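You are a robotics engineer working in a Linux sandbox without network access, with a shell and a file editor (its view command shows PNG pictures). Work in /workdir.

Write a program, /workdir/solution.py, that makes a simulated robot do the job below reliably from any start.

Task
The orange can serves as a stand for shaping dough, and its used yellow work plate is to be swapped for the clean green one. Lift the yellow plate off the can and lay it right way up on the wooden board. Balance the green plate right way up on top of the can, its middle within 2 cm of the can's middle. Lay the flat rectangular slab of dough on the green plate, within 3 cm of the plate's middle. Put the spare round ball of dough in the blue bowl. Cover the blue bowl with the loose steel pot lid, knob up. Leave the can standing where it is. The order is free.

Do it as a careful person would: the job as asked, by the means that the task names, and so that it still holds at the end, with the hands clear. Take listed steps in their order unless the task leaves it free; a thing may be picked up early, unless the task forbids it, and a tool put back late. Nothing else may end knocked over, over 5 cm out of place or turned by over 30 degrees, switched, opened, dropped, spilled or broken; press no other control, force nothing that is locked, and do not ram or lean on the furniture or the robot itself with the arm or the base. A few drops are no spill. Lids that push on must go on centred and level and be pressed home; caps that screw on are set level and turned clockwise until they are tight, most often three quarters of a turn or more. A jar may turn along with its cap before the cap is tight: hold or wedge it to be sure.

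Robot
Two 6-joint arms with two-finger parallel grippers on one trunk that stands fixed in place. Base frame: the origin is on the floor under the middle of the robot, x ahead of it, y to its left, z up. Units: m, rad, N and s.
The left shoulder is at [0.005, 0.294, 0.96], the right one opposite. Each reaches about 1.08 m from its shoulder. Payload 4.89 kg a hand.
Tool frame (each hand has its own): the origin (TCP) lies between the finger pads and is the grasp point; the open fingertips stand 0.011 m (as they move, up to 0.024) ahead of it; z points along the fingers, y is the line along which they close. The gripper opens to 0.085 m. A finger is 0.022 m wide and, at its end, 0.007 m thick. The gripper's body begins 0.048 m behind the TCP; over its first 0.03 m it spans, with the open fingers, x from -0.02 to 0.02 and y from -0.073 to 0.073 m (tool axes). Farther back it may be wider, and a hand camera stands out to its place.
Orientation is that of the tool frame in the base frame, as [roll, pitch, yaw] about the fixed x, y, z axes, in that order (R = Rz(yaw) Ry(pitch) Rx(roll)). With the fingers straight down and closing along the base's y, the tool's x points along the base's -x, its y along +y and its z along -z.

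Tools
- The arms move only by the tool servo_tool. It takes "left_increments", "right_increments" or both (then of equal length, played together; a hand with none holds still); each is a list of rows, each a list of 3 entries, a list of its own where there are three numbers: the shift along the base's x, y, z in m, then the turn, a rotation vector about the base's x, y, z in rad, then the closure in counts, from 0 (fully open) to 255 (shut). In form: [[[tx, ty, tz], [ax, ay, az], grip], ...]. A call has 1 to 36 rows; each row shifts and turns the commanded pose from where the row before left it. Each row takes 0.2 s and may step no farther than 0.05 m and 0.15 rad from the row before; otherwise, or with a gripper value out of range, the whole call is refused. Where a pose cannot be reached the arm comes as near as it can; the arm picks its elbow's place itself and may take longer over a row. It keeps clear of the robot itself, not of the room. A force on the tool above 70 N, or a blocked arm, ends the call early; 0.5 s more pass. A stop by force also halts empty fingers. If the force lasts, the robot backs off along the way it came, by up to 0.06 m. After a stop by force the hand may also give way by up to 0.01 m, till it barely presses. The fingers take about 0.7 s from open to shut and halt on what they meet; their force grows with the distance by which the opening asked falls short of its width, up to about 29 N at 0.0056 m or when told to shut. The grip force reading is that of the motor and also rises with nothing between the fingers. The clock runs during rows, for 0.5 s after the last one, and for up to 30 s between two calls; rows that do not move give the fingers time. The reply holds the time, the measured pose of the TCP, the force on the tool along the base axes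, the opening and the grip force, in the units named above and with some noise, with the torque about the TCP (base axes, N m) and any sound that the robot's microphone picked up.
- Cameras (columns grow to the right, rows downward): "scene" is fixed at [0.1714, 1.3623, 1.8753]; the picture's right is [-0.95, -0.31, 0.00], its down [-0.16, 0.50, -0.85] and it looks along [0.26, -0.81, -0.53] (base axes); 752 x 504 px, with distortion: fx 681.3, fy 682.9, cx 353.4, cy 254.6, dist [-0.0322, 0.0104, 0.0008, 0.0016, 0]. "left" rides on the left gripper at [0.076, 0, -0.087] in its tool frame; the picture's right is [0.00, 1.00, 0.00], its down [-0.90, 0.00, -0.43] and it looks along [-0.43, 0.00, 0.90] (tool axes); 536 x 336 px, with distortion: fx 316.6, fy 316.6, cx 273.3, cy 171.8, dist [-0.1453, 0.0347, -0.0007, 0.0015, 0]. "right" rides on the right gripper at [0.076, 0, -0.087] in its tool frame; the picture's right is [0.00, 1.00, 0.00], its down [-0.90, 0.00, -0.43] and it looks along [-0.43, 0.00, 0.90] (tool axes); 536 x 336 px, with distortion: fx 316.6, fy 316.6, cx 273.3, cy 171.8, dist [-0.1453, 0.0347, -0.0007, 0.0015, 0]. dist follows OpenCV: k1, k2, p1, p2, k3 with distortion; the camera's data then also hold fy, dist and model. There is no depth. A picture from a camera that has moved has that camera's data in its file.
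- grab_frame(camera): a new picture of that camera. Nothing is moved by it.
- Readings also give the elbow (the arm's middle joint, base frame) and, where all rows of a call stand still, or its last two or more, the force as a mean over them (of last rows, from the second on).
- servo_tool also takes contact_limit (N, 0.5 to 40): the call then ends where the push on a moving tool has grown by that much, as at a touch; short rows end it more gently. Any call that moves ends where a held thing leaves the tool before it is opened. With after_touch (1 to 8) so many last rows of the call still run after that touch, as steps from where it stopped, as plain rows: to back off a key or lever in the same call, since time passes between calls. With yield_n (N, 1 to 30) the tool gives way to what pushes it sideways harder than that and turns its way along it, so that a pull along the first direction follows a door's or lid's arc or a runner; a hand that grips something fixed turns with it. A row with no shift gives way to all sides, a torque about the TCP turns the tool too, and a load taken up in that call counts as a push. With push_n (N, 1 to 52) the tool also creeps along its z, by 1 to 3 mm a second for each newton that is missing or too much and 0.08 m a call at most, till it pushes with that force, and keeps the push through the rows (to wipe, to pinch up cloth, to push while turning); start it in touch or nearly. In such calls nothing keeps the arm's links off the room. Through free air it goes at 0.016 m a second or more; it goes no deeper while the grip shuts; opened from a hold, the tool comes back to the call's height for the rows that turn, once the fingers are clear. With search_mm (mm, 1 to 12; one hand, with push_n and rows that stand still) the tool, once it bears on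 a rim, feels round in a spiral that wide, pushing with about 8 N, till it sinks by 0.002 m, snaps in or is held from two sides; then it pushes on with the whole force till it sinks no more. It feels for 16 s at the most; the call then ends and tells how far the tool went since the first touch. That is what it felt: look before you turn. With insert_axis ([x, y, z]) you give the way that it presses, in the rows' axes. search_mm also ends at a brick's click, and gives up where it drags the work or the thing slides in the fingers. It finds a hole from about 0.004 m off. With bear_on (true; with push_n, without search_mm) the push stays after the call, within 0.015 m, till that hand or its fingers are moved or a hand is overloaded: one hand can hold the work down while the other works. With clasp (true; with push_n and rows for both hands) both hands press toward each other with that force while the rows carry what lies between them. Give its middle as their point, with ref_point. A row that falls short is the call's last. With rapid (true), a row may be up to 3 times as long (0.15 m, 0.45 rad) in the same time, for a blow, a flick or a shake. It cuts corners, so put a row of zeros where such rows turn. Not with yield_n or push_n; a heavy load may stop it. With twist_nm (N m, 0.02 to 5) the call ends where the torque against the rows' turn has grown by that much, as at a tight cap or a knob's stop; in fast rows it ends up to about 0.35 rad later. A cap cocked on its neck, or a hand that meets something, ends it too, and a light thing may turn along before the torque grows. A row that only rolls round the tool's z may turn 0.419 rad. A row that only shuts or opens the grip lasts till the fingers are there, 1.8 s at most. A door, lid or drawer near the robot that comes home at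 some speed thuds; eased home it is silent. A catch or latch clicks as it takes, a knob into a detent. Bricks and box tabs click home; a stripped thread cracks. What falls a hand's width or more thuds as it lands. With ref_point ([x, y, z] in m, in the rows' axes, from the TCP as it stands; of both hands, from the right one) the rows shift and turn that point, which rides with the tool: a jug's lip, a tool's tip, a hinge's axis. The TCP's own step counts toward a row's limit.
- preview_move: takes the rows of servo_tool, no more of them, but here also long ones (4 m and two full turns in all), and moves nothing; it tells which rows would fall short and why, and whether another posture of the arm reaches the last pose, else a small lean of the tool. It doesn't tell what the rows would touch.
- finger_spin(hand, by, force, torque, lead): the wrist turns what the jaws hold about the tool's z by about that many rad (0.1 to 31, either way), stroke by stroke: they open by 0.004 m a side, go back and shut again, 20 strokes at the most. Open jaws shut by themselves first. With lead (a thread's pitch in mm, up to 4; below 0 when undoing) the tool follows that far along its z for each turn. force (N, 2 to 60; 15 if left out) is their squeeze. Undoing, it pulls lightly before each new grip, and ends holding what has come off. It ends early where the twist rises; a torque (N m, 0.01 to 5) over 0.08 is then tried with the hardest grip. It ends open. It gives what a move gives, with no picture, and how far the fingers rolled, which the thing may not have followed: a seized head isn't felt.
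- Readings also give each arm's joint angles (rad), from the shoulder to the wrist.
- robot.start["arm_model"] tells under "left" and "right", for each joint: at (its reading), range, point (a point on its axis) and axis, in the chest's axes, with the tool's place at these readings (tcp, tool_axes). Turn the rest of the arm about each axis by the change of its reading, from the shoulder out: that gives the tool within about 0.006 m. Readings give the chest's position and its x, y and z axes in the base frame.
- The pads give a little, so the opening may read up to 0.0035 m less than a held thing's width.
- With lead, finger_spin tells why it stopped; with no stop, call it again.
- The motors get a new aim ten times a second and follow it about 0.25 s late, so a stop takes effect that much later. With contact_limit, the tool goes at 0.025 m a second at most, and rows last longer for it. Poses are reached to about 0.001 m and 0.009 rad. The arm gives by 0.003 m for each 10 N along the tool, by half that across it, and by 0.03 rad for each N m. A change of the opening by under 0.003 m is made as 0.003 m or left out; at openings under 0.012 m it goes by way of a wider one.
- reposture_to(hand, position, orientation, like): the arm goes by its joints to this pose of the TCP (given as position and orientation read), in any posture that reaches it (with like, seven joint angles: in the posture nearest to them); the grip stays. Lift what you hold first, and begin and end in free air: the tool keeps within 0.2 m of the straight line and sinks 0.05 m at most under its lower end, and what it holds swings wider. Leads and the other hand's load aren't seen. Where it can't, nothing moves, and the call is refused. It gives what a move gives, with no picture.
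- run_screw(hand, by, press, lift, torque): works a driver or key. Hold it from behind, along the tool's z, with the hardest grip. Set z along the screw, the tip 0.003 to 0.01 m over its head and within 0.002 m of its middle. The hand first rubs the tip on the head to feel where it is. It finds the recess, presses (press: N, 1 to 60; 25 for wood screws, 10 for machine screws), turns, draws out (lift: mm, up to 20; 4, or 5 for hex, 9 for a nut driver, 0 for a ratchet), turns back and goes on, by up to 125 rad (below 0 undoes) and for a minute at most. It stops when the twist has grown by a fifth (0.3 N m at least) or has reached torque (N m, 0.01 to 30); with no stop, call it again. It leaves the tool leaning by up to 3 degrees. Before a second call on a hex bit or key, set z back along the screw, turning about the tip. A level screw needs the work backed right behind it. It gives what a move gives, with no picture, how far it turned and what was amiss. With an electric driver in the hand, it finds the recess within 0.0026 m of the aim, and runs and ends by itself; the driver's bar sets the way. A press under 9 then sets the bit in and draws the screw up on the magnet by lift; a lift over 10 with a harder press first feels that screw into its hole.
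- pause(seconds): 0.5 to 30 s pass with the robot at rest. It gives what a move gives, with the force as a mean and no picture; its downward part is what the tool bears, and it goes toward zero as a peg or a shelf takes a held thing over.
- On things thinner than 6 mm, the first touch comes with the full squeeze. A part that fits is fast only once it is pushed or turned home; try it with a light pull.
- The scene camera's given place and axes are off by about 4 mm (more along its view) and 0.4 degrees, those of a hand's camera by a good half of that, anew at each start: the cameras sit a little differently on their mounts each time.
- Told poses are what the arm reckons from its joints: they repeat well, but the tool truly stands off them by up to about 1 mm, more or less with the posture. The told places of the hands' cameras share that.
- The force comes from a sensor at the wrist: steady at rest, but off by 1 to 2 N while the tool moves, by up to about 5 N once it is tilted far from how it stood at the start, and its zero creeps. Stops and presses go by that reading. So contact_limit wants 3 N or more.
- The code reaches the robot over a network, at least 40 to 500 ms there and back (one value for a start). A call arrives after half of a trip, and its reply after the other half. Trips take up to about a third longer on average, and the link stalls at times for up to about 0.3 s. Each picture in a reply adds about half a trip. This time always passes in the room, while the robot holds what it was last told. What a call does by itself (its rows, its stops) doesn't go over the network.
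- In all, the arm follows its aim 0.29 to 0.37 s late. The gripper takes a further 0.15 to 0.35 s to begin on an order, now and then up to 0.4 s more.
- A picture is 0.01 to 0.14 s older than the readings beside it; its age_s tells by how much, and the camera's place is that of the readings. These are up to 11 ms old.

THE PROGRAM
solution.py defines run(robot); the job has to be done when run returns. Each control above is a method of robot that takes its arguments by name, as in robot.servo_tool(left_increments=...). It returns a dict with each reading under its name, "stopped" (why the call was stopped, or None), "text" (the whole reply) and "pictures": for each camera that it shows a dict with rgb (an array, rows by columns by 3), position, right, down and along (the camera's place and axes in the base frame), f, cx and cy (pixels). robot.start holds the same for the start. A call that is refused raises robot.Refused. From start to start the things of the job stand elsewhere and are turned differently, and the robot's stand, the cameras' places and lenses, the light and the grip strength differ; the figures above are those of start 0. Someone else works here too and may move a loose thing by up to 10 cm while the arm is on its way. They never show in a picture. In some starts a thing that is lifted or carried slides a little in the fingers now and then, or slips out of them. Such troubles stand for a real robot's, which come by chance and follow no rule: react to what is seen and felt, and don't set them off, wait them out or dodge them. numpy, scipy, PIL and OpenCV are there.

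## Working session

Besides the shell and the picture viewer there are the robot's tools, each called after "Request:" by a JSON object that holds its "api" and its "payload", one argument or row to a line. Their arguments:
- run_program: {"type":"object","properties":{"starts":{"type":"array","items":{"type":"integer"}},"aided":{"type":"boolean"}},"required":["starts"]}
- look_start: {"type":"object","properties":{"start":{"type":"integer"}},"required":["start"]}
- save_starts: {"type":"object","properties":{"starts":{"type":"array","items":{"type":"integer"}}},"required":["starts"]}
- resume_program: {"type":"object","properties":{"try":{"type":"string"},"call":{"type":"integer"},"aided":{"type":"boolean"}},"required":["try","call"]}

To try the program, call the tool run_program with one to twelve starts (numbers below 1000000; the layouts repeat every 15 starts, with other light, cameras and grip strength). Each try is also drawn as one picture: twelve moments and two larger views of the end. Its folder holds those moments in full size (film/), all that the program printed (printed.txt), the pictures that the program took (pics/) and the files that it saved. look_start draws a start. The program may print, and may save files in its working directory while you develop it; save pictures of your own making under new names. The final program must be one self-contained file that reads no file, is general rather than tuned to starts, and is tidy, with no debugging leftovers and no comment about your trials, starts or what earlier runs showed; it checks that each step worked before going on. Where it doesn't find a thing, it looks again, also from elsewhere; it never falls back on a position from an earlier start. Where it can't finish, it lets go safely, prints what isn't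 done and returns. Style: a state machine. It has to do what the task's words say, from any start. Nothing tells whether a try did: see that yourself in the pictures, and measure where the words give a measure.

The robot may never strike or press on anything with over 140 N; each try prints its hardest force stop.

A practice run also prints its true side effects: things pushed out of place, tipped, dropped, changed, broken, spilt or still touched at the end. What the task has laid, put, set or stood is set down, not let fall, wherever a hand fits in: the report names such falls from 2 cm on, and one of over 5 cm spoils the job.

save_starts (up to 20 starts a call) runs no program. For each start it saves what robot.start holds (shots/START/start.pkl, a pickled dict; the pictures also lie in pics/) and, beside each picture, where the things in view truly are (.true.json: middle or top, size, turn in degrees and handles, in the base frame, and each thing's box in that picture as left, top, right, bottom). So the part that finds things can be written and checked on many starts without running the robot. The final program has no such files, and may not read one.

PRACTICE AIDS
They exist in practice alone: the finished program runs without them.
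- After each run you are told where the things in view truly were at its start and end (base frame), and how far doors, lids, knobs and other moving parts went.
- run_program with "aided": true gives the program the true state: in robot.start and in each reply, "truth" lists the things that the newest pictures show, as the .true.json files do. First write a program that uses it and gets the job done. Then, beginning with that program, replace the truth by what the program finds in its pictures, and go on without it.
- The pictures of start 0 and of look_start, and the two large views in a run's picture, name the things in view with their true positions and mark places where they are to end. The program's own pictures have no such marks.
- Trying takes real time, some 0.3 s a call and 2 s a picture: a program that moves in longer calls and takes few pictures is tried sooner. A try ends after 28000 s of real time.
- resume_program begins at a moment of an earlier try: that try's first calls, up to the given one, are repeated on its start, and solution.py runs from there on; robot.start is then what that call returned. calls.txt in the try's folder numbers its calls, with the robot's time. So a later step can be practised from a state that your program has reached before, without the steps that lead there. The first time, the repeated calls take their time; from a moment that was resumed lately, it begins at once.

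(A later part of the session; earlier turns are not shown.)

```bash
cd /workdir; ls; wc -l dev/*; cat build.sh
```

```text
__pycache__
ba1.py
ba2.py
ba3.py
ballviews.pkl
build.sh
data.py
dbg.py
dev
dev_bak1
dev_bak2
dev_bak3
fake.py
feas.py
fk.sh
geo.py
inb.py
kn.py
lidr.py
mont.py
ov.py
ovl.py
pics
rep.sh
replay.py
room1.py
room2.py
rp.py
runs
shots
show.py
sm.sh
sol_dev_016.py
solution.py
st.py
start0
sub.py
swap.py
t1.py
t2.py
t3.py
tmp1.py
tmp2.py
tmp3.py
tmp4.py
tmp5.py
tmp6.py
tmp7.py
tmp8.py
truth.py
view
vis.py
   108 dev/a_head.py
   255 dev/b_kin.py
    45 dev/base.py
   365 dev/c_plan.py
   583 dev/d_eyes.py
    33 dev/d_truth.py
    88 dev/e_rig.py
    26 dev/ex1.py
    51 dev/ex2.py
    16 dev/ex3.py
    30 dev/ex4.py
    29 dev/ex5.py
     9 dev/ex6.py
    17 dev/ex7.py
    10 dev/ex8.py
    32 dev/ex9.py
   563 dev/f_task.py
   276 dev/old_eyes.py
    35 dev/z_dev.py
  2571 total
#!/bin/sh
# ./build.sh: development build; ./build.sh final: without the DEV lines
cd /workdir
if [ "$1" = final ]; then cat dev/a_head.py dev/b_kin.py dev/c_plan.py dev/d_eyes.py dev/e_rig.py dev/f_task.py | grep -v '# DEV' > solution.py
else cat dev/a_head.py dev/b_kin.py dev/c_plan.py dev/d_eyes.py dev/e_rig.py dev/f_task.py dev/z_dev.py > solution.py; fi
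python3 -m py_compile solution.py
```

```bash
cd /workdir; cat dev/f_task.py
```

```text
# ---------------------------------------------------------------- the job

STEPS = {
    "yellow": "lay the yellow plate on the board",
    "green": "balance the green plate on the can",
    "slab": "lay the slab of dough on the green plate",
    "ball": "put the ball of dough in the bowl",
    "lid": "cover the bowl with the lid",
}
SUPPORTS = {"yellow": "board", "green": "can", "slab": "green", "ball": "bowl", "lid": "bowl"}
CENTRED = {"yellow": 0.1, "green": 0.014, "slab": 0.023, "ball": 0.045, "lid": 0.014}    # leave room for error
REST_CAMERA = {"left": np.array([0.27, 0.42, 1.30]), "right": np.array([0.24, -0.25, 1.30])}
HOVER = 0.025           # height at which a carried thing waits over its place
SQUEEZES = {"slab": (0.89, 1.7), "ball": (0.97, 2.1)}    # first opening by the width, and the force (N) that holds
NUDGE_COST = 0.01       # how much clearance it is worth to do without a push
MOST_TRIES, MOST_VIEWS, MOST_SETBACKS = 6, 8, 30


def other_hand(hand):
    return HANDS[hand == "left"]


def aimed(camera_at, target, spin=0.0):
    """Tool pose(s) whose camera has the target a little above the picture's middle."""
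    line = unit(target - camera_at)
    right = unit(np.cross(UP, line))
    spin = np.asarray(spin, float)[..., None]
    right = np.cos(spin) * right + np.sin(spin) * np.cross(line, right)
    along = unit(line + 0.16 * np.cross(line, right))
    R = np.stack([right, np.cross(along, right), along], -1) @ CAMERA_AXES
    return camera_at - R @ CAMERA_AT, R


def spots_for(name, support):
    """Places (x, y, z, cost) for the middle of a thing's underside on its support."""
    middle = seat(support, name)
    if name == "yellow":
        return [(*(middle + k * support.R[:, 0]), 0.2 * abs(k)) for k in (0, -0.03, 0.03)]
    if name == "ball":
        shifts = [0 * UP] + [0.012 * heading(a) for a in (0.4, -0.6, -1.6)]
        return [(*(middle + above * UP + shift), 0.6 * above) for above in (0, 0.006, 0.014) for shift in shifts]
    return [(*middle, 0.0)]


def is_near(a, b, shift, swing):
    return np.linalg.norm(a[0] - b[0]) < shift and Rotation.from_matrix(a[1] @ b[1].T).magnitude() < swing


@dataclass
class Plan:
    name: str
    hand: str
    grasp: Poses
    score: float
    push: np.ndarray = None    # set where the thing is to be pushed by so much rather than taken

    @property
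    def waiting(self):
        return way_out(self.name, self.grasp.p, self.grasp.R), self.grasp.R


def best_score(plans):
    return max((plan.score for plan in plans), default=-np.inf)


class Job:
    """The state machine. Each state is a method that returns the next state."""

    def __init__(self, robot):
        self.refused = robot.Refused
        self.rig = Rig(robot)
        self.eyes = Eyes(self.rig)
        self.things = self.eyes.things
        self.supports = dict(SUPPORTS)
        self.tries = dict.fromkeys(STEPS, 0)
        self.views = dict.fromkeys(SHAPES, 0)
        self.failed = {name: [] for name in STEPS}    # tool orientations with which a grasp did not hold
        self.setbacks = self.refusals = 0
        self.plan = self.missing = self.origin = self.place = None

    def run(self):
        state = self.begin
        while state:
            log('STATE', state.__name__, self.plan and (self.plan.name, self.plan.hand), self.rig.reading['time'])  # DEV
            try:
                state = state()
            except (Setback, self.refused) as setback:
                print(f"Setback in {state.__name__}: {setback}")
                log(f"SETBACK in {state.__name__}: {setback}")  # DEV
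                self.setbacks += 1
                state = self.recover if self.setbacks < MOST_SETBACKS + 5 else None
        self.supports = SUPPORTS
        for name, words in STEPS.items():
            if not self.is_done(name):
                print(f"Not done: {words}.")

    # ---- what is known

    @property
    def held(self):
        return next(iter(self.eyes.carried.values()), None)

    def rests_on(self, name, support, within):
        if not (self.eyes.knows(name) and self.eyes.knows(support)):
            return False
        offset = self.things[name].p - seat(self.things[support], name)
        return np.linalg.norm(offset[:2]) < within and abs(offset[2]) < {"ball": 0.025, "slab": 0.012}.get(name, 0.008)

    def is_done(self, name):
        support = self.supports[name]
        if name in self.eyes.carried or not self.rests_on(name, support, CENTRED[name]):
            return False
        thing, support = self.things[name], self.things[support]
        if name == "yellow" and np.any(np.abs((thing.p - support.p) @ support.R)[:2] > BOARD[:2] / 2 - 0.06):
            return False
        return name == "ball" or thing.tilt < 0.15

    def is_ready(self, name):
        if not (self.eyes.knows(name) and self.eyes.knows(self.supports[name])):
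            return False
        if name == "green":
            return not self.rests_on("yellow", "can", 0.1)
        if name == "slab":
            return self.things["green"].tilt < 0.1
        if name == "ball":
            return not any(self.rests_on(cover, "bowl", 0.1) for cover in (*PLATES, "lid"))
        return name == "yellow" or self.is_done("ball")

    def under(self, thing):
        """The name of what a thing lies on."""
        supports = [other for other in self.eyes.others(thing.name) if self.eyes.bears(other, thing.name, thing.p)
                    and abs(seat(other, thing.name)[2] - thing.p[2]) < 0.012]
        return supports[0].name if supports else "counter"

    def has_hold(self):
        """Whether the newest picture or the fingers tell that the thing is still in the hand."""
        held, hand = self.held, self.eyes.carrier
        if held.name in self.eyes.seen and np.linalg.norm(self.things[held.name].p - self.origin.p) > 0.006:
            between_pads = lattice(np.array([-0.01, 0, 0.01])[:, None], 0, fingertip(held_width(held)) - np.array([0.002, 0.012]))
            if thing_distance(held, between_pads).min() < 0.004:
                return True
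        if held.name in DOUGH:
            return self.rig.squeeze(hand) > 1.0 or self.rig.steady_squeeze(hand) > 0.4
        return self.rig.width(hand) > 0.5 * held_width(held)

    def rest_pose(self, hand):
        return aimed(REST_CAMERA[hand], self.eyes.room.corner + [0.2, 0.36, 0.02])

    def space(self, hand, things=None, other_at_rest=False):
        other = other_hand(hand)
        hull = self.rig.arms[other].hull(*self.rest_pose(other), FULL_OPEN) if other_at_rest else self.rig.hull(other)
        return Space(self.rig.arms[hand], self.eyes.room, (things or self.things).values(), hull)

    # ---- planning

    def rated_placements(self, space, held, things):
        support = things[self.supports[held.name]]
        options = placements(held, spots_for(held.name, support))
        return options, rate_placements(space.without(*self.riders(held.name)), held, options, support.name)

    def riders(self, name):
        return [rider for rider in DOUGH if name in PLATES and (rider in self.eyes.carried or self.rests_on(rider, name, 0.08))]

    def plans(self, name, hands, things):
        """Ways to go on with a thing, the best first. A slab that is hemmed in is first pushed clear."""
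        found = self.takings(name, hands, things)
        if name == "slab" and best_score(found) < -NUDGE_COST:
            found += self.nudges(hands, things)
        return sorted(found, key=lambda plan: -plan.score)

    def nudges(self, hands, things):
        """Ways to push the slab over the counter to where it can be taken."""
        slab, found = things["slab"], []
        for ahead, far in product(heading(np.arange(4) * np.pi / 2) @ slab.R.T, (0.025, 0.05, 0.08, 0.11)):
            options, push = pushing_poses(slab, ahead), (far + 0.008) * ahead
            rated = {hand: rate_pushes(self.space(hand, things, other_at_rest=True), slab, options, push) for hand in hands}
            if max(map(np.max, rated.values())) > -np.inf and self.under(slab) == "counter":
                later = self.takings("slab", HANDS, dict(things, slab=replace(slab, p=slab.p + far * ahead)))
                then = best_score(later) - 0.03 * far
                found += [Plan("slab", hand, options[i], min(scores[i], then) + 0.2 * scores[i] - NUDGE_COST, push)
                          for hand, scores in rated.items() for i in np.argsort(-scores)[:2]]
        return [plan for plan in found if plan.score > -np.inf]

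    def takings(self, name, hands, things):
        """Ways to take a thing from which it can also be set down."""
        found = []
        for hand in hands:
            space = self.space(hand, things, other_at_rest=True)
            options = grasps(things[name])
            scores = rate_grasps(space, things[name], options, self.under(things[name]))
            for R in self.failed[name]:
                scores -= 0.004 * (np.abs(options.R[..., 1] @ R[:, 1]) > 0.9) * (options.R[..., 2] @ R[:, 2] > 0.85)
            placed, best = {}, -np.inf
            for i in np.argsort(-scores)[:150]:
                if scores[i] == -np.inf or scores[i] < best - 0.004:
                    break
                style = 0 if name == "ball" else options.style[i]
                if style not in placed and len(placed) < 12:
                    held = expected_hold(things[name], options.p[i], options.R[i])
                    placed[style] = self.rated_placements(space, held, things)[1].max()
                score = min(scores[i], placed.get(style, -np.inf)) + 0.2 * scores[i]
                if score > -np.inf:
                    found.append(Plan(name, hand, options[i], score))
                    best = max(best, min(score, scores[i]))
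        return found

    def slab_prospect(self, support=None):
        """The score of the best plan for the slab, with the green plate where it is or on a support."""
        green = Thing("green", seat(self.things[support], "green"), np.eye(3)) if support else self.things["green"]
        return best_score(self.plans("slab", HANDS, dict(self.things, green=green)))

    def slab_comes_first(self):
        """Whether the green plate, once on the can, would be in the way of taking the slab."""
        afterwards = self.slab_prospect("can")
        return afterwards < 0.005 and self.slab_prospect() > afterwards + 0.003

    def shortlist(self, hand, options, scores, count=6):
        """Indices of a few good poses that differ in the arm's posture, the best and nearest first."""
        arm = self.rig.arms[hand]
        q = arm.joints(options.p, options.R)[0]
        scores = scores - 0.0015 * np.abs(q - arm.joints(*self.rig.pose(hand))[0]) @ JOINT_EFFORT
        chosen = []
        while len(chosen) < count and scores.max() > -np.inf:
            chosen.append(int(np.argmax(scores)))
            scores = np.where(np.abs(q - q[chosen[-1]]) @ JOINT_EFFORT < 0.4, -np.inf, scores)
        return chosen

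    # ---- moving

    def router(self, hand, width=None):
        space = self.space(hand)
        if self.held and hand == self.eyes.carrier:
            return Router(space.without(*self.eyes.carried), self.rig.width(hand), self.held)
        return Router(space, max(self.rig.asked[hand], width or 0))

    def travel(self, hand, pose, width=None):
        """Goes to a pose by a clear way. Returns False, without moving, where there is none."""
        router = self.router(hand, width)
        legs = router.find(self.rig.pose(hand), pose)
        if legs is None:
            log('  no route', hand, np.round(pose[0], 3), router.narrows[:2, 3].round(4))  # DEV
            return False
        if width is not None:
            self.rig.ask(hand, width)
        loaded = router.load is not None
        p, R = map(np.concatenate, zip(*legs))
        gaps = router.gaps(p, R)
        to_corner = np.concatenate([np.minimum(np.arange(len(leg)), np.arange(len(leg))[::-1]) for leg, _ in legs])
        pace = np.minimum(0.9 * minimum_filter1d(gaps, 9), 0.008 + 0.003 * to_corner).clip(0.008, 0.024 if loaded else 0.034)
        log('  travel', hand, np.round(pose[0], 3), 'legs', [(len(l[0]), round(float(router.gaps(*l).min()), 4)) for l in legs])  # DEV
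        halts = np.linspace(0, len(p) - 1, 2 + loaded * (len(p) // 30)).astype(int)
        for first, last in zip(halts, halts[1:]):
            if first:
                self.check_hold(*HANDS)
                if np.any(self.router(hand).gaps(p[first:], R[first:]) < np.minimum(0.5 * gaps[first:] - 0.002, 0.006)):
                    raise Setback("the way ahead is no longer clear")
            part = slice(first, last + 1)
            stopped = self.rig.play(hand, *paced(p[part], R[part], pace[part]))
            if stopped or np.linalg.norm(self.rig.pose(hand)[0] - p[last]) > 0.008:
                raise Setback(stopped or f"the {hand} hand fell short of its goal")
        return True

    def rest(self, hand):
        pose = self.rest_pose(hand)
        return is_near(self.rig.pose(hand), pose, 0.01, 0.1) or self.travel(hand, pose, FULL_OPEN if self.rig.pose(hand)[0][2] > COUNTER_TOP + 0.25 else None)

    def view(self, hand, name, target):
        """Brings a hand's camera to where it has a free view of a thing's place."""
        around, rise, spin, far, _ = grid(np.radians(np.arange(0, 360, 20)), np.radians([25, 40, 55, 70, 85]),
                                          np.radians(np.arange(0, 360, 45)), [0.26, 0.34])
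        offset = far[:, None] * (np.cos(rise)[:, None] * heading(around) + np.sin(rise)[:, None] * UP)
        p, R = aimed(target + offset, target, spin)
        space = self.space(hand)
        gap = space.clearance(p, R, FULL_OPEN)
        line = target + np.linspace(0.1, 0.8, 24)[:, None, None] * offset
        free = np.minimum(space.distance(line, len(offset), ("counter", name)).min(0), 0.04)
        effort = np.abs(space.arm.joints(p, R)[0] - space.arm.joints(*self.rig.pose(hand))[0]) @ JOINT_EFFORT
        score = np.where((gap > 0.02) & (effort > 0.3), 25 * free + (free > 0.003) + 0.6 * rise - 0.2 * effort - 2 * far, -np.inf)
        return any(self.travel(hand, (p[i], R[i])) for i in np.argsort(-score)[:4] if score[i] > -np.inf)

    def back_out(self, hand, name):
        p, R = self.rig.pose(hand)
        return self.rig.straight(hand, way_out(name, p, R), R, 0.008)

    def hover_over(self, options, scores):
        """Carries the held thing over the best of the placements that it can get to. Returns its index."""
        hand = self.eyes.carrier
        return next((i for i in self.shortlist(hand, options, scores)
                     if self.travel(hand, (options.p[i] + HOVER * UP, options.R[i]))), None)

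    def check_hold(self, *cameras):
        self.eyes.look(*cameras)
        log('  hold', self.held.name, self.held.p.round(4), 'tilt %.1f' % np.degrees(self.things[self.held.name].tilt), 'seen', self.held.name in self.eyes.seen, 'w', self.rig.width(self.eyes.carrier), 'ff', self.rig.squeeze(self.eyes.carrier))  # DEV
        if not self.has_hold():
            raise Setback(f"the {self.held.name} has slipped out")

    def close_on_dough(self, hand, held):
        """Closes only a little short of the dough's width, and afresh a little further while that is too loose."""
        part, firm = SQUEEZES[held.name]
        width = part * held_width(held)
        firm += 0.3 * min(len(self.failed[held.name]), 2)
        for again in range(3):
            if again:
                self.rig.open_to(hand, float(self.plan.grasp.width))
            self.rig.open_to(hand, width)
            self.rig.cradling.add(hand)
            force = self.rig.steady_squeeze(hand)
            log('    squeeze', round(width, 4), self.rig.width(hand), round(force, 1))  # DEV
            if force > firm:
                return True
            width -= min(0.0015 * (firm + 0.8 - force), 0.003)
        return force > 0.6 * firm

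    def close_on_solid(self, hand, held):
        self.rig.open_to(hand, 0.0)
        for _ in range(2):
            log('    closed', self.rig.width(hand), self.rig.squeeze(hand))  # DEV
            if abs(self.rig.width(hand) - held_width(held)) < (0.003 if held.name in PLATES else 0.006):
                return True
            self.rig.pause()
        return False

    # ---- states

    def begin(self):
        self.eyes.update()
        for hand in HANDS:
            self.rest(hand)
        self.eyes.look(*MOUNTS)
        self.eyes.room = measure_room(self.eyes.pictures)
        log('  room', self.eyes.room)  # DEV
        return self.choose

    def survey(self):
        for hand in HANDS:
            self.rest(hand)
        self.eyes.look(*MOUNTS)
        return self.choose

    def choose(self):
        """Looks for what is missing, goes on with what is held, or picks the next step that can be done."""
        giving_up = self.setbacks >= MOST_SETBACKS
        if self.is_done("slab") or self.tries["slab"] >= MOST_TRIES:
            self.supports["green"] = "can"
        waiting = [name for name in STEPS if not self.is_done(name) and self.tries[name] < MOST_TRIES]
        if self.held:
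            needed = [self.supports[self.held.name]]
        else:
            needed = ["yellow", "board", "can"] if "yellow" in waiting else SHAPES
        self.views.update({name: 0 for name in SHAPES if self.eyes.knows(name)})
        self.missing = next((name for name in needed if not self.eyes.knows(name) and self.views[name] < MOST_VIEWS), None)
        if self.missing and not giving_up:
            return self.seek
        if self.held:
            return self.put_aside if giving_up or self.refusals > 3 or not self.eyes.knows(needed[0]) else self.carry
        ready = [name for name in waiting if self.is_ready(name) and not giving_up]
        if ready[:2] == ["green", "slab"] and self.slab_comes_first():
            ready = ready[1::-1] + ready[2:]
        for name in ready:
            plans = self.plans(name, HANDS, self.things)
            if plans:
                self.plan = plans[0]
                self.tries[name] += 1
                return self.reach
            if name == "slab":
                return self.make_room
        return self.finish

    def make_room(self):
        """With no way to the slab, sends the green plate back onto the bowl if that opens one."""
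        bowl_is_open = self.eyes.knows("bowl") and not self.rests_on("lid", "bowl", 0.1)
        if self.supports["green"] == "can" and bowl_is_open and self.slab_prospect("bowl") > -np.inf:
            self.supports["green"] = "bowl"
        else:
            self.tries["slab"] = MOST_TRIES
        return self.choose

    def seek(self):
        """Looks for a thing where it was last and then, view by view, where it could be hidden."""
        name = self.missing
        self.views[name] += 1
        target = self.things[name].p if name in self.things and self.views[name] == 1 else self.eyes.hiding_place(name)
        free = [hand for hand in HANDS if not (self.held and hand == self.eyes.carrier)]
        log('  seek', name, target.round(3))  # DEV
        for hand in sorted(free, key=lambda hand: np.linalg.norm(self.rig.pose(hand)[0] - target)):
            if other_hand(hand) in free:
                self.rest(other_hand(hand))
            if self.view(hand, name, target + 0.01 * UP):
                break
        self.eyes.look(*MOUNTS)
        return self.choose

    def reach(self):
        """Takes a close look, and brings the open fingers before the thing."""
        name, hand = self.plan.name, self.plan.hand
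        self.rest(other_hand(hand))
        self.view(hand, name, self.things[name].at(0.03))
        self.eyes.look(*HANDS)
        for _ in range(4):
            before = self.things.get(name)
            plans = self.plans(name, [hand], self.things) if self.is_ready(name) and not self.is_done(name) else []
            plan = next((plan for plan in plans[:6] if self.travel(hand, plan.waiting, float(plan.grasp.width))), None)
            if plan is None:
                break
            g = plan.grasp; log('  plan', name, hand, 'score %.4f w %.3f' % (plan.score, g.width), 'p', g.p.round(4), 'z', g.R[:, 2].round(2), 'y', g.R[:, 1].round(2))  # DEV
            self.eyes.look(*HANDS)
            if not self.eyes.knows(name):
                break
            thing = self.things[name]
            self.plan = replace(plan, grasp=plan.grasp.following(before, thing))
            rating = rate_grasps(self.space(hand), thing, self.plan.grasp[None], self.under(thing))[0]
            if is_near(self.plan.waiting, plan.waiting, 0.005, 0.1) and rating > -np.inf:
                return self.grasp if plan.push is None else self.nudge
        return self.choose

    def nudge(self):
        """Lowers the shut fingers behind the slab and pushes it gently."""
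        hand, start, slab = self.plan.hand, self.plan.grasp, self.things["slab"]
        self.rig.straight(hand, *self.plan.waiting, 0.005)
        stopped = (self.rig.straight(hand, start.p, start.R, 0.005, contact_limit=4)
                   or self.rig.straight(hand, start.p + self.plan.push, start.R, 0.005, contact_limit=5))
        p, ahead = self.rig.pose(hand)[0], unit(self.plan.push)
        log('  nudged', (p - start.p).round(3), stopped)  # DEV
        self.eyes.expect(replace(slab, p=slab.p + max((p - start.p) @ ahead - 0.008, 0) * ahead), 0.1 * LYING)
        self.rig.straight(hand, p - 0.004 * ahead, start.R, 0.005)
        self.back_out(hand, "slab")
        self.eyes.look(*HANDS)
        return self.choose

    def grasp(self):
        name, hand, grasp = self.plan.name, self.plan.hand, self.plan.grasp
        self.rig.straight(hand, *self.plan.waiting, 0.005)
        stopped = self.rig.straight(hand, grasp.p, grasp.R, 0.005, contact_limit=5)
        log('  at grasp err', np.round(self.rig.pose(hand)[0] - grasp.p, 4), stopped)  # DEV
        before = self.things[name]
        self.eyes.look(*HANDS)
        if not self.eyes.knows(name) or not is_near((before.p, before.R), (self.things[name].p, self.things[name].R), 0.006, 0.15):
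            raise Setback(f"the {name} has moved")
        held = expected_hold(self.things[name], *self.rig.pose(hand))
        arrived = np.linalg.norm(self.rig.pose(hand)[0] - grasp.p) < 0.004
        if not (arrived and (self.close_on_dough if name in DOUGH else self.close_on_solid)(hand, held)):
            self.failed[name].append(grasp.R)
            raise Setback(f"the fingers did not get a grip on the {name}")
        self.origin, self.refusals = self.things[name], 0
        self.eyes.take_up(hand, held, self.riders(name))
        return self.lift

    def lift(self):
        """Draws the thing clear of its neighbours and raises it, again if it droops onto its support."""
        hand = self.eyes.carrier
        aside = np.vstack([0 * UP, *(far * heading(np.arange(16) * np.pi / 8) for far in (0.005, 0.01))])
        for again in range(3):
            router, (p, R) = self.router(hand), self.rig.pose(hand)
            frames, below = np.tile(R, (len(aside), 1, 1)), ("counter", self.under(self.origin))
            gaps = np.min([router.space.clearance(p + rise * UP + aside, frames, router.width, router.load, below)
                           for rise in (0.003, 0.01, 0.018)], axis=0)
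            best = np.argmax(np.minimum(gaps, 0.008) - 0.2 * np.linalg.norm(aside, axis=1))
            if again and (gaps[best] < LEAST_GAP or router.gaps(p[None], R[None])[0] > 0.005):
                break
            path = p + aside[best] + np.array([0.002, 0.004, 0.008, 0.013, 0.018])[:, None] * UP
            log('  lift', aside[best].round(3), gaps[[0, best]].round(4))  # DEV
            stopped = self.rig.play(hand, path, frames[:len(path)])
            if stopped:
                raise Setback(stopped)
            self.check_hold(*HANDS)
        return self.choose

    def carry(self):
        """Brings the thing over its place, and corrects for how it hangs and for where the place now is."""
        hand, support = self.eyes.carrier, self.supports[self.held.name]
        chosen = None
        for _ in range(5):
            options, scores = self.rated_placements(self.router(hand).space, self.held, self.things)
            if chosen is not None and scores[chosen] > -np.inf:
                self.place = options[chosen]
                log('  place score %.4f' % scores[chosen], 'p', self.place.p.round(4), 'z', self.place.R[:, 2].round(2))  # DEV
                if is_near(self.rig.pose(hand), (self.place.p + HOVER * UP, self.place.R), 0.008, 0.25 if self.held.name in DOUGH else 0.1):
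                    return self.set_down
            if chosen is not None:
                scores -= 0.01 * Rotation.from_matrix(options.R @ self.rig.pose(hand)[1].T).magnitude()
                scores[chosen] += 0.002
            chosen = self.hover_over(options, scores)
            if chosen is None:
                return self.put_aside
            self.check_hold(*HANDS)
            if not self.eyes.knows(support):
                return self.choose
        raise Setback(f"the {self.held.name} does not stay over its place")

    def set_down(self):
        name, hand, place = self.held.name, self.eyes.carrier, self.place
        support = self.supports[name]
        self.rig.straight(hand, place.p + HOVER * UP, place.R, 0.005)
        before = self.things[support]
        stopped = self.rig.straight(hand, place.p - 0.008 * UP, place.R, 0.004, contact_limit=5 if name == "lid" else 3)
        log('  down err', np.round(self.rig.pose(hand)[0] - place.p, 4), 'F', self.rig.reading[hand + '_wrist_force'], 'w', self.rig.width(hand), stopped)  # DEV
        self.check_hold(*HANDS)
        if not self.eyes.knows(support) or flat_distance(before.p, self.things[support].p) > 0.008:
            raise Setback(f"the {support} has moved")
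        if self.rig.pose(hand)[0][2] - place.p[2] > 0.009 + 0.002 * self.refusals:
            self.refusals += 1
            raise Setback(f"the {name} met something above its place")
        return self.release

    def put_aside(self):
        """Sets the thing down where it came from or on a free part of the counter, or else right below."""
        hand, held = self.eyes.carrier, self.held
        free = (self.eyes.room.corner + lattice(np.arange(0.1, 0.4, 0.07)[:, None], np.arange(0.12, 0.75, 0.07), 0)).reshape(-1, 3)
        options = placements(held, [(*self.origin.p, 0.0)] + [(*spot, 0.005) for spot in free])
        chosen = None
        if self.setbacks < MOST_SETBACKS + 2:
            chosen = self.hover_over(options, rate_placements(self.router(hand).space, held, options, self.under(self.origin)))
        self.failed[held.name].append(self.plan.grasp.R)
        p, R = self.rig.pose(hand)
        drop = HOVER if chosen is not None else absolute(held, p, R).p[2] - COUNTER_TOP
        self.rig.straight(hand, p - (drop + 0.008) * UP, R, 0.004, contact_limit=3)
        return self.release

    def release(self):
        name, hand, width = self.held.name, self.eyes.carrier, release_width(self.held)
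        self.eyes.let_go()
        self.rig.open_to(hand, width, 0.003 * UP if name in PLATES else 0 * UP)
        stopped = self.back_out(hand, name)
        if stopped:
            raise Setback(stopped)
        self.eyes.look(*HANDS)
        return self.choose

    def recover(self):
        """Goes on with a thing that is still held; else draws the empty hand back and looks afresh."""
        self.rig.pause()
        if self.held:
            hand = self.eyes.carrier
            self.eyes.look(*MOUNTS)
            log('  hold', self.held.name, self.held.p.round(4), 'seen', self.held.name in self.eyes.seen, 'w', self.rig.width(hand), 'ff', self.rig.squeeze(hand))  # DEV
            if self.has_hold():
                return self.lift if self.router(hand).gaps(*(part[None] for part in self.rig.pose(hand)))[0] < 0.003 else self.choose
            self.failed[self.held.name].append(self.plan.grasp.R)
            self.eyes.let_go()
        if self.plan and self.rig.pose(self.plan.hand)[0][2] < COUNTER_TOP + 0.2:
            hand, name = self.plan.hand, self.plan.name
            self.rig.open_to(hand, max(self.rig.asked[hand], float(self.plan.grasp.width)))
            p, R = self.rig.pose(hand)
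            gaps = self.router(hand).gaps(np.array([p, way_out(name, p, R)]), np.array([R, R]))
            if gaps[1] > min(gaps[0], 0.003):
                self.back_out(hand, name)
        return self.survey

    def finish(self):
        """Draws both hands back, and takes up again whatever a last look shows to be undone."""
        done = [name for name in STEPS if self.is_done(name)]
        for hand in HANDS:
            self.rest(hand)
        self.eyes.look(*MOUNTS)
        if all(map(self.is_done, done)):
            return None
        raise Setback("a finished step has come undone")


def run(robot):
    Job(robot).run()
```

```bash
cd /workdir; cat dev/a_head.py dev/c_plan.py
```

```text
"""Swap the plate on the can, lay the slab on it, put the ball in the bowl and cover it.

A state machine looks, picks the next unfinished step, plans it against a model of the
room, carries it out with guarded moves and checks the outcome in new pictures.
"""
from dataclasses import dataclass, replace
from functools import reduce
from heapq import heappop, heappush
from itertools import product

import cv2
import numpy as np
from scipy.linalg import block_diag
from scipy.ndimage import map_coordinates, minimum_filter1d
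from scipy.spatial.transform import Rotation, Slerp

UP = np.array([0.0, 0.0, 1.0])
HANDS = ("left", "right")

# Sizes of the counter and the things (m).
COUNTER_TOP, UPSTAND_H = 0.90, 0.05
PLATE_R, PLATE_H, PLATE_FOOT_R = 0.090, 0.023, 0.043
CAN_R, CAN_H = 0.045, 0.115
BOWL_R, BOWL_H, BOWL_FOOT_R = 0.069, 0.061, 0.035
LID_R, LID_H, KNOB_R, KNOB_H = 0.089, 0.045, 0.019, 0.011
BOARD = np.array([0.26, 0.18, 0.016])
SLAB = np.array([0.08, 0.05, 0.018])
BALL_R, BALL_H = 0.028, 0.035
PLATES = ("yellow", "green")
DOUGH = ("slab", "ball")

# The gripper and its camera, in the tool frame.
FULL_OPEN = 0.0853
CAMERA_AT = np.array([0.076, 0.0, -0.087])
CAMERA_AXES = np.array([[0.0, 1.0, 0.0], [-0.9035, 0.0, -0.4286], [-0.4286, 0.0, 0.9035]])


def unit(v):
    v = np.asarray(v, float)
    return v / np.maximum(np.linalg.norm(v, axis=-1, keepdims=True), 1e-12)


def dot(a, b):
    return np.einsum("...i,...i->...", a, b)


def turn(rotvec):
    return Rotation.from_rotvec(rotvec).as_matrix()


def heading(angle):
    """Horizontal unit vector(s) at an angle from the base's x."""
    angle = np.asarray(angle, float)
    return np.stack([np.cos(angle), np.sin(angle), np.zeros_like(angle)], -1)


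def tool_frame(closing, pointing):
    """Tool orientation(s) with the fingers along `pointing`, closing along `closing`."""
    z = unit(pointing)
    y = unit(closing - dot(closing, z)[..., None] * z)
    return np.stack([np.cross(y, z), y, z], -1)


def righting(axis):
    """The smallest rotation that brings an axis upright."""
    swing = np.cross(axis, UP)
    return turn(unit(swing) * np.arctan2(np.linalg.norm(swing), axis[2]))


def flat_distance(a, b):
    return float(np.hypot(a[0] - b[0], a[1] - b[1]))


@dataclass
class Thing:
    """A thing's pose: the middle of its underside and its own axes."""
    name: str
    p: np.ndarray
    R: np.ndarray

    def at(self, height):
        return self.p + height * self.R[:, 2]

    def plus(self, change):
        return Thing(self.name, self.p + change[:3], turn(change[3:]) @ self.R)

    def minus(self, other):
        """The shift and the turn that lead from another pose to this one."""
        return np.concatenate([self.p - other.p, Rotation.from_matrix(self.R @ other.R.T).as_rotvec()])

    @property
    def tilt(self):
        return float(np.arccos(np.clip(self.R[2, 2], -1, 1)))

    @property
    def yaw(self):
        return float(np.arctan2(self.R[1, 0], self.R[0, 0]))


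@dataclass
class Room:
    """The x of the counter's front edge and the y of the side wall."""
    front: float
    wall: float

    @property
    def corner(self):
        return np.array([self.front, self.wall, COUNTER_TOP])

# ---------------------------------------------------------------- grasps, placements, routes

RIM_SLOPE = np.radians(22.5)    # the tool's pitch at which a pinched plate hangs level
RIM_MID = PLATE_H - 0.0012      # height of the middle of the rim's edge
PINCH = 0.014 * UP              # where the pads bear on a held thing, in the tool frame
STANDOFF = 0.05                 # length of the guarded approach
GOOD_GAP = 0.012                # more clearance than this earns nothing
LEAST_GAP = 0.0015


@dataclass
class Poses:
    """A batch of candidate tool poses with their cost (in metres of clearance)."""
    p: np.ndarray
    R: np.ndarray
    cost: np.ndarray
    style: np.ndarray   # candidates of one style hold the thing in the same way
    width: np.ndarray   # opening with which the fingers come or go

    def __getitem__(self, index):
        return Poses(*(field[index] for field in (self.p, self.R, self.cost, self.style, self.width)))

    def following(self, before, after):
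        """The same poses relative to a thing that has moved."""
        swing = after.R @ before.R.T
        return replace(self, p=after.p + (self.p - before.p) @ swing.T, R=swing @ self.R)


def grid(*axes):
    """All combinations of the axes, and an index that ignores the first of them."""
    mesh = [m.ravel() for m in np.meshgrid(*axes, indexing="ij")]
    return *mesh, np.arange(len(mesh[0])) % (len(mesh[0]) // len(axes[0]))


def rim_grasps(plate):
    """Pinches of a plate's rim, along its slope or, near the counter, more steeply."""
    around, steeper, flip, depth, style = grid(np.radians(np.arange(0, 360, 5)), np.radians([0, 5, 10, 15]),
                                               [1, -1], [0.024, 0.021, 0.018])
    inward, normal = heading(around) @ plate.R.T, plate.R[:, 2]
    pitch = (RIM_SLOPE + steeper)[:, None]
    pointing = np.cos(pitch) * inward - np.sin(pitch) * normal
    above = np.sin(pitch) * inward + np.cos(pitch) * normal
    width = np.where(steeper > 0.1, 0.018, 0.026)
    p = (plate.at(RIM_MID) - PLATE_R * inward + (depth - fingertip(0.005))[:, None] * pointing
         + np.where(steeper > 0.1, 0.0045, 0.0005)[:, None] * above)
    cost = 0.04 * steeper + 1.0 * (0.024 - depth)
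    return Poses(p, tool_frame(flip[:, None] * above, pointing), cost, style, width)


def leaning_frames(normal, closing, lean, roll):
    """Tool frames that point down the normal, leant about the closing line and rolled along it."""
    lean, roll = lean[:, None], roll[:, None]
    pointing = -np.cos(lean) * normal + np.sin(lean) * np.cross(closing, normal)
    return tool_frame(closing, np.cos(roll) * pointing + np.sin(roll) * closing)


LEANS = np.radians(np.arange(-60, 61, 7.5))


def slab_grasps(slab):
    """Pinches across the slab's width or, where there is no room for that, its length."""
    half_turn, lengthwise, lean, roll, shift, spare, style = grid(
        [0, np.pi], [0, 1], LEANS, np.radians([-8, -4, 0, 4, 8]), [-1, -0.5, 0, 0.5, 1], [0.011, 0.02])
    closing = heading(half_turn + np.pi / 2 * (1 - lengthwise)) @ slab.R.T
    normal = slab.R[:, 2]
    R = leaning_frames(normal, closing, lean, roll)
    size = np.where(lengthwise, SLAB[0], SLAB[1])
    width = np.minimum(size + spare, FULL_OPEN)
    shift = shift * np.where(lengthwise, 0.006, 0.011)
    height = 0.003 + 0.011 * np.abs(np.sin(lean)) + (size / 2 + 0.008) * np.abs(np.sin(roll))
    contact = slab.p + shift[:, None] * np.cross(closing, normal) + (height + 0.005 * np.cos(lean))[:, None] * normal
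    p = contact - (fingertip(size) - 0.005)[:, None] * R[..., 2]
    cost = (0.012 * lengthwise + 0.004 * lean ** 2 + 0.04 * np.abs(roll) + 0.4 * np.abs(shift)
            + 0.15 * (0.02 - spare))
    return Poses(p, R, cost, style, width)[(lengthwise == 0) | ((roll == 0) & (spare > 0.015))]


def ball_grasps(ball):
    around, lean, roll, style = grid(np.radians(np.arange(0, 360, 10)), LEANS, np.radians([-8, 0, 8]))
    R = leaning_frames(UP, heading(around), lean, roll)
    height = 0.0015 + 0.011 * np.abs(np.sin(lean)) + 0.04 * np.abs(np.sin(roll))
    depth = np.minimum((0.013 - height) / -R[:, 2, 2], 0.013)
    p = ball.p + 0.013 * UP - (fingertip(2 * BALL_R) - depth)[:, None] * R[..., 2]
    return Poses(p, R, 0.01 * lean ** 2 + 0.04 * np.abs(roll), style, np.full(len(p), 0.072))


def knob_grasps(lid):
    around, lean, style = grid(np.radians(np.arange(0, 360, 10)), LEANS[2:-2])
    R = leaning_frames(lid.R[:, 2], heading(around) @ lid.R.T, lean, 0 * lean)
    p = lid.at(LID_H - KNOB_H) - (fingertip(2 * KNOB_R) - 0.0075) * R[..., 2]
    return Poses(p, R, 0.006 * lean ** 2, style, np.full(len(p), 0.055))


def pushing_poses(slab, ahead):
    """Poses of the shut fingers just behind the slab, to push it along one of its axes."""
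    spin, lean, roll, style = grid(np.arange(4) * np.pi / 2, LEANS, np.radians([-45, -30, -15, 0, 15, 30, 45]))
    R = leaning_frames(UP, heading(spin) @ slab.R.T, lean, roll)
    height = 0.003 + 0.011 * np.abs(R[:, 2, 0]) + 0.007 * np.abs(R[:, 2, 1])
    tip = slab.p - (np.abs(ahead @ slab.R) @ SLAB / 2 + 0.016) * ahead + height[:, None] * UP
    poses = Poses(tip - fingertip(0) * R[..., 2], R, 0.004 * (lean ** 2 + roll ** 2), style, 0 * lean)
    return poses[(R[..., 2] @ ahead > -0.3) & (R[:, 2, 2] < -0.45)]


def grasps(thing):
    makers = {"slab": slab_grasps, "ball": ball_grasps, "lid": knob_grasps}
    return makers.get(thing.name, rim_grasps)(thing)


def relative(thing, p, R):
    """A thing's pose in the frame of a tool at (p, R)."""
    return Thing(thing.name, (thing.p - p) @ R, R.T @ thing.R)


def absolute(held, p, R):
    return Thing(held.name, p + R @ held.p, R @ held.R)


def swung(held, rotvec):
    """A held thing after it has turned between the pads."""
    return Thing(held.name, PINCH + turn(rotvec) @ (held.p - PINCH), turn(rotvec) @ held.R)


def expected_hold(thing, p, R):
    """The pose that a thing takes in the tool once the pads have squared it up."""
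    held = relative(thing, p, R)
    normal = held.R[:, 2]
    if thing.name in PLATES:
        flip = np.sign(normal[1])
        square = np.array([0, flip * np.cos(RIM_SLOPE), -np.sin(RIM_SLOPE)])
        pivot = held.at(RIM_MID) + PLATE_R * unit(normal[2] * normal - UP)
    else:
        square = unit(normal * [1, 0, 1])
        pivot = held.at(SLAB[2] / 2)
    swing = turn(np.cross(normal, square))
    return Thing(thing.name, pivot * [1, 0, 1] + swing @ (held.p - pivot), swing @ held.R)


def load_spheres(held):
    spheres = thing_spheres(held.name)
    spheres[:, :3] = held.p + spheres[:, :3] @ held.R.T
    return spheres


def held_width(held):
    if held.name == "slab":
        return float(SLAB[np.argmax(np.abs(held.R[1]))])
    return {"ball": 2 * BALL_R - 0.004, "lid": 2 * KNOB_R}.get(held.name, 0.005)


def release_width(held):
    return min(held_width(held) + {"slab": 0.014, "lid": 0.014, "ball": 0.011}.get(held.name, 0.008), FULL_OPEN)


def placements(held, spots):
    """Tool poses that set the held thing on one of the spots, given as rows (x, y, z, cost)."""
    spots = np.asarray(spots, float)
    around = np.radians(np.arange(0, 360, 7.5))
    if held.name == "ball":
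        around, spot, lean, roll, _ = grid(around[::2], range(len(spots)), LEANS[2:-2], np.radians([-24, -12, 0, 12, 24]))
        R = leaning_frames(UP, heading(around), lean, roll)
        p = spots[spot, :3] + (BALL_H / 2 + 0.01 * np.abs(np.sin(roll)))[:, None] * UP - R @ held.at(BALL_H / 2)
        cost = 0.002 * lean ** 2 + 0.01 * np.abs(roll)
    else:
        dips = np.radians([0, 3, 6, 10]) if held.name in PLATES else [0.0]
        around, spot, dip, _ = grid(around, range(len(spots)), dips)
        downward = np.diag([1.0, -1.0, -1.0])
        level = righting(unit(downward @ held.R[:, 2] * [1, held.name != "slab", 1])) @ downward
        hinge = unit(np.cross(UP, level[:, 2]))
        R = turn(around[:, None] * UP) @ turn(dip[:, None] * hinge) @ level
        p = spots[spot, :3] + (PLATE_FOOT_R * np.sin(dip))[:, None] * UP - R @ held.p
        cost = 0.06 * dip
    return Poses(p, R, cost + spots[spot, 3], spot, np.full(len(p), release_width(held)))


def merit(gap, cost):
    return np.where(gap > LEAST_GAP, np.minimum(gap, GOOD_GAP) + 0.02 * np.minimum(gap, 0.05) - cost, -np.inf)


def way_out(name, p, R):
    """Where the tool waits before it takes a thing, and where it goes after letting go."""
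    back = -R[..., 2]
    return p + STANDOFF * (unit(back - 0.05 * UP) if name in PLATES else back)


def rate_grasps(space, thing, options, support):
    score = np.full(len(options.p), -np.inf)
    for width in np.unique(options.width):
        index = np.flatnonzero(options.width == width)
        p, R = options.p[index], options.R[index]
        gap = space.clearance(p, R, width, touch=(thing.name,) if thing.name in PLATES else (thing.name, support))
        for part in (0.5, 1.0):
            live = gap > LEAST_GAP
            waiting = p + part * (way_out(thing.name, p, R) - p)
            gap[live] = np.minimum(gap[live], space.clearance(waiting[live], R[live], width, touch=(thing.name,)))
        if thing.name in PLATES:
            live = gap > LEAST_GAP
            shut = space.clearance(p[live], R[live], 0.005, touch=(thing.name,))
            gap[live] = np.minimum(gap[live], shut + 0.003)
        score[index] = merit(gap, options.cost[index])
    return score


def rate_pushes(space, slab, options, push):
    space, body = space.without("slab"), thing_spheres("slab")
    swept = slab.p + body[:, :3] @ slab.R.T + np.linspace(0.1, 1.1, 6)[:, None, None] * push
    if space.distance(swept, len(body), ("counter",)).min() < 0.011 or swept[..., 0].min() < space.room.front + 0.02:
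        return np.full(len(options.p), -np.inf)
    return np.min([rate_grasps(space, slab, replace(options, p=options.p + part * push), "counter")
                   for part in np.linspace(0, 1, 4)], axis=0)


def rate_placements(space, held, options, support):
    p, R, width = options.p, options.R, float(options.width[0])
    space, load = space.without(held.name), load_spheres(held)
    gap = space.clearance(p, R, width, load, touch=(support, "counter"))
    for at, carried in ((way_out(held.name, p, R), None), (p + 0.03 * UP, load)):
        live = gap > LEAST_GAP
        gap[live] = np.minimum(gap[live], space.clearance(at[live], R[live], width, carried, touch=(support,)))
    return merit(gap, options.cost)


def glide(a, b):
    """Poses on the straight line from a to b, yawing apart from tipping so that a load stays level."""
    swing = b[1] @ a[1].T
    yaw = np.arctan2(swing[1, 0] - swing[0, 1], swing[0, 0] + swing[1, 1])
    rest = Rotation.from_matrix(turn(-yaw * UP) @ swing).as_rotvec()
    steps = max(np.linalg.norm(b[0] - a[0]) / 0.006, (abs(yaw) + np.linalg.norm(rest)) / 0.03)
    t = np.linspace(0, 1, int(steps) + 2)[:, None]
    return a[0] + t * (b[0] - a[0]), turn(t * yaw * UP) @ turn(t * rest) @ a[1]


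def sweep(arm, a, b):
    """Poses from a to b with every joint turning evenly."""
    qa, qb = arm.joints(*a)[0], arm.joints(*b)[0]
    steps = np.max(np.abs(qb - qa) / [0.008, 0.008, 0.012, 0.02, 0.02, 0.03])
    return arm.pose(np.linspace(qa, qb, int(steps) + 2))


JOINT_EFFORT = np.array([1, 1, 1, 0.6, 0.6, 0.3])
MARGIN = 0.018                      # clearance kept on the way wherever there is room for it
SWAY = 0.45                         # how far a load may swing between the pads on the way
CELL, CELL_YAW = 0.01, 0.13         # lattice on which ways out of tight places are sought
MOVES = [(*step, 0) for step in product((-1, 0, 1), repeat=3) if 0 < np.abs(step).sum() < 3] + [(0, 0, 0, 1), (0, 0, 0, -1)]


class Router:
    """Finds a clear way for one arm between two tool poses."""

    def __init__(self, space, width, held=None):
        self.space, self.width, self.load = space, width, held and load_spheres(held)
        self.sway = held and np.vstack([load_spheres(swung(held, [0, angle, 0]))[::2] for angle in (-SWAY, SWAY)])
        self.narrows = np.zeros((0, 4))    # places (x, y, z, gap) at which less than the margin will do
        self.random = np.random.default_rng(0)

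    def gaps(self, p, R):
        """The clearance at poses. Where a load would strike only if it swung, the place counts as narrow."""
        gap = self.space.clearance(p, R, self.width, self.load)
        if self.load is None:
            return gap
        spare = self.space.distance(p[:, None] + self.sway[:, :3] @ R.transpose(0, 2, 1)) - self.sway[:, 3]
        return np.minimum(gap, 0.013 + np.maximum(spare.min(-1), 0))

    def allow(self, poses):
        p, R = map(np.array, zip(*poses))
        self.narrows = np.vstack([self.narrows, np.column_stack([p, self.gaps(p, R)])])

    def leg(self, a, b):
        if self.load is None and np.trace(a[1].T @ b[1]) < 2.9:
            return sweep(self.space.arm, a, b)
        return glide(a, b)

    def clear_count(self, p, R):
        """How many leading poses are smooth in the joints and keep their distance."""
        jumps = np.abs(np.diff(self.space.arm.joints(p, R)[0], axis=0)).max(-1) > 0.2
        count = int(np.argmax(jumps)) + 1 if jumps.any() else len(p)
        for first in range(0, count, 20):
            part = np.arange(first, min(first + 20, count))
            away = np.linalg.norm(p[part, None] - self.narrows[:, :3], axis=-1)
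            need = np.min(self.narrows[:, 3] - 0.001 + 0.25 * np.maximum(away - 0.02, 0), axis=1)
            tight = self.gaps(p[part], R[part]) < np.minimum(need, MARGIN)
            if tight.any():
                return int(part[np.argmax(tight)])
        return count

    def is_clear(self, a, b):
        p, R = self.leg(a, b)
        return self.clear_count(p, R) == len(p)

    def escape(self, pose):
        """The roomiest way from a pose up into open air, by a best-first search over shifts and yaws."""
        def poses(cells):
            cells = np.array(cells)
            return pose[0] + CELL * cells[:, :3], turn(CELL_YAW * cells[:, 3:] * UP) @ pose[1]

        start = (0, 0, 0, 0)
        own_gap = self.gaps(*poses([start]))[0]
        open_air = (COUNTER_TOP + 0.2 - pose[0][2]) / CELL
        came_from, queue = {start: None}, [(0.0, 0.0, own_gap, start)]
        while queue and len(came_from) < 25000:
            batch = [heappop(queue) for _ in range(min(1 + len(came_from) // 100, 20, len(queue)))]
            fresh = {}
            for _, cost, gap, cell in batch:
                if cell[2] >= open_air and gap > MARGIN:
                    trail = [cell]
                    while came_from[trail[-1]]:
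                        trail.append(came_from[trail[-1]])
                    return list(zip(*poses(trail[::-1])))
                for move in MOVES:
                    new = tuple(map(sum, zip(cell, move)))
                    if new not in came_from:
                        came_from[new] = cell
                        fresh[new] = cost, np.linalg.norm(move), gap
            for (cell, (cost, length, before)), gap in zip(fresh.items(), self.gaps(*poses([*fresh, start]))):
                if gap > min(0.003, before):
                    cost += length * (1 + (0.016 / max(gap, 0.003)) ** 3)
                    heappush(queue, (cost + 3 * max(open_air - cell[2], 0), cost, gap, cell))
        return None

    def grow(self, tree, goal):
        """Adds to a tree of routes the clear part of a leg toward a pose. Returns whether it got there."""
        joints = self.space.arm.joints
        q = joints(*map(np.array, zip(*(route[-1] for route in tree))))[0]
        route = tree[int(np.argmin(np.abs(q - joints(*goal)[0]) @ JOINT_EFFORT))]
        p, R = self.leg(route[-1], goal)
        count = self.clear_count(p, R)
        last = count - 1 if count == len(p) else count - 4
        if last > 0:
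            tree.append(route + [(p[last], R[last])])
        return count == len(p)

    def cross(self, a, b):
        """Corner poses of a way through open air, found by two random trees that grow till they meet."""
        trees, ends = ([[a]], [[b]]), (a, b)
        if self.grow(trees[0], b):
            return [a, b]
        for n in range(300):
            own, other, near, far = trees[n % 2], trees[1 - n % 2], ends[n % 2], ends[1 - n % 2]
            t, size = self.random.random(), len(own)
            p = near[0] + t * (far[0] - near[0]) + self.random.normal([-0.04, 0, 0.03], [0.06, 0.06, 0.04])
            yaw = self.random.normal(0, 1.5 * n / 100)
            self.grow(own, (p, turn(yaw * UP) @ (near if t < 0.5 else far)[1]))
            if len(own) > size and self.grow(other, own[-1][-1]):
                log('    rrt', n)  # DEV
                return trees[0][-1] + trees[1][-1][-2::-1]
        return None

    def find(self, a, b):
        """The legs of a way from a to b, each as dense poses, or None."""
        self.allow([a, b])
        route = [a, b]
        if not self.is_clear(a, b):
            out = self.escape(a)
            back = out and self.escape(b)
            middle = back and self.cross(out[-1], back[-1])
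            if not middle:
                return None
            self.allow(out + back)
            route = out[:-1] + middle + back[-2::-1]
        legs = []
        while len(route) > 1:
            skip = next((k for k in range(len(route) - 1, 1, -1) if self.is_clear(route[0], route[k])), 1)
            legs.append(self.leg(route[0], route[skip]))
            route = route[skip:]
        return legs
```

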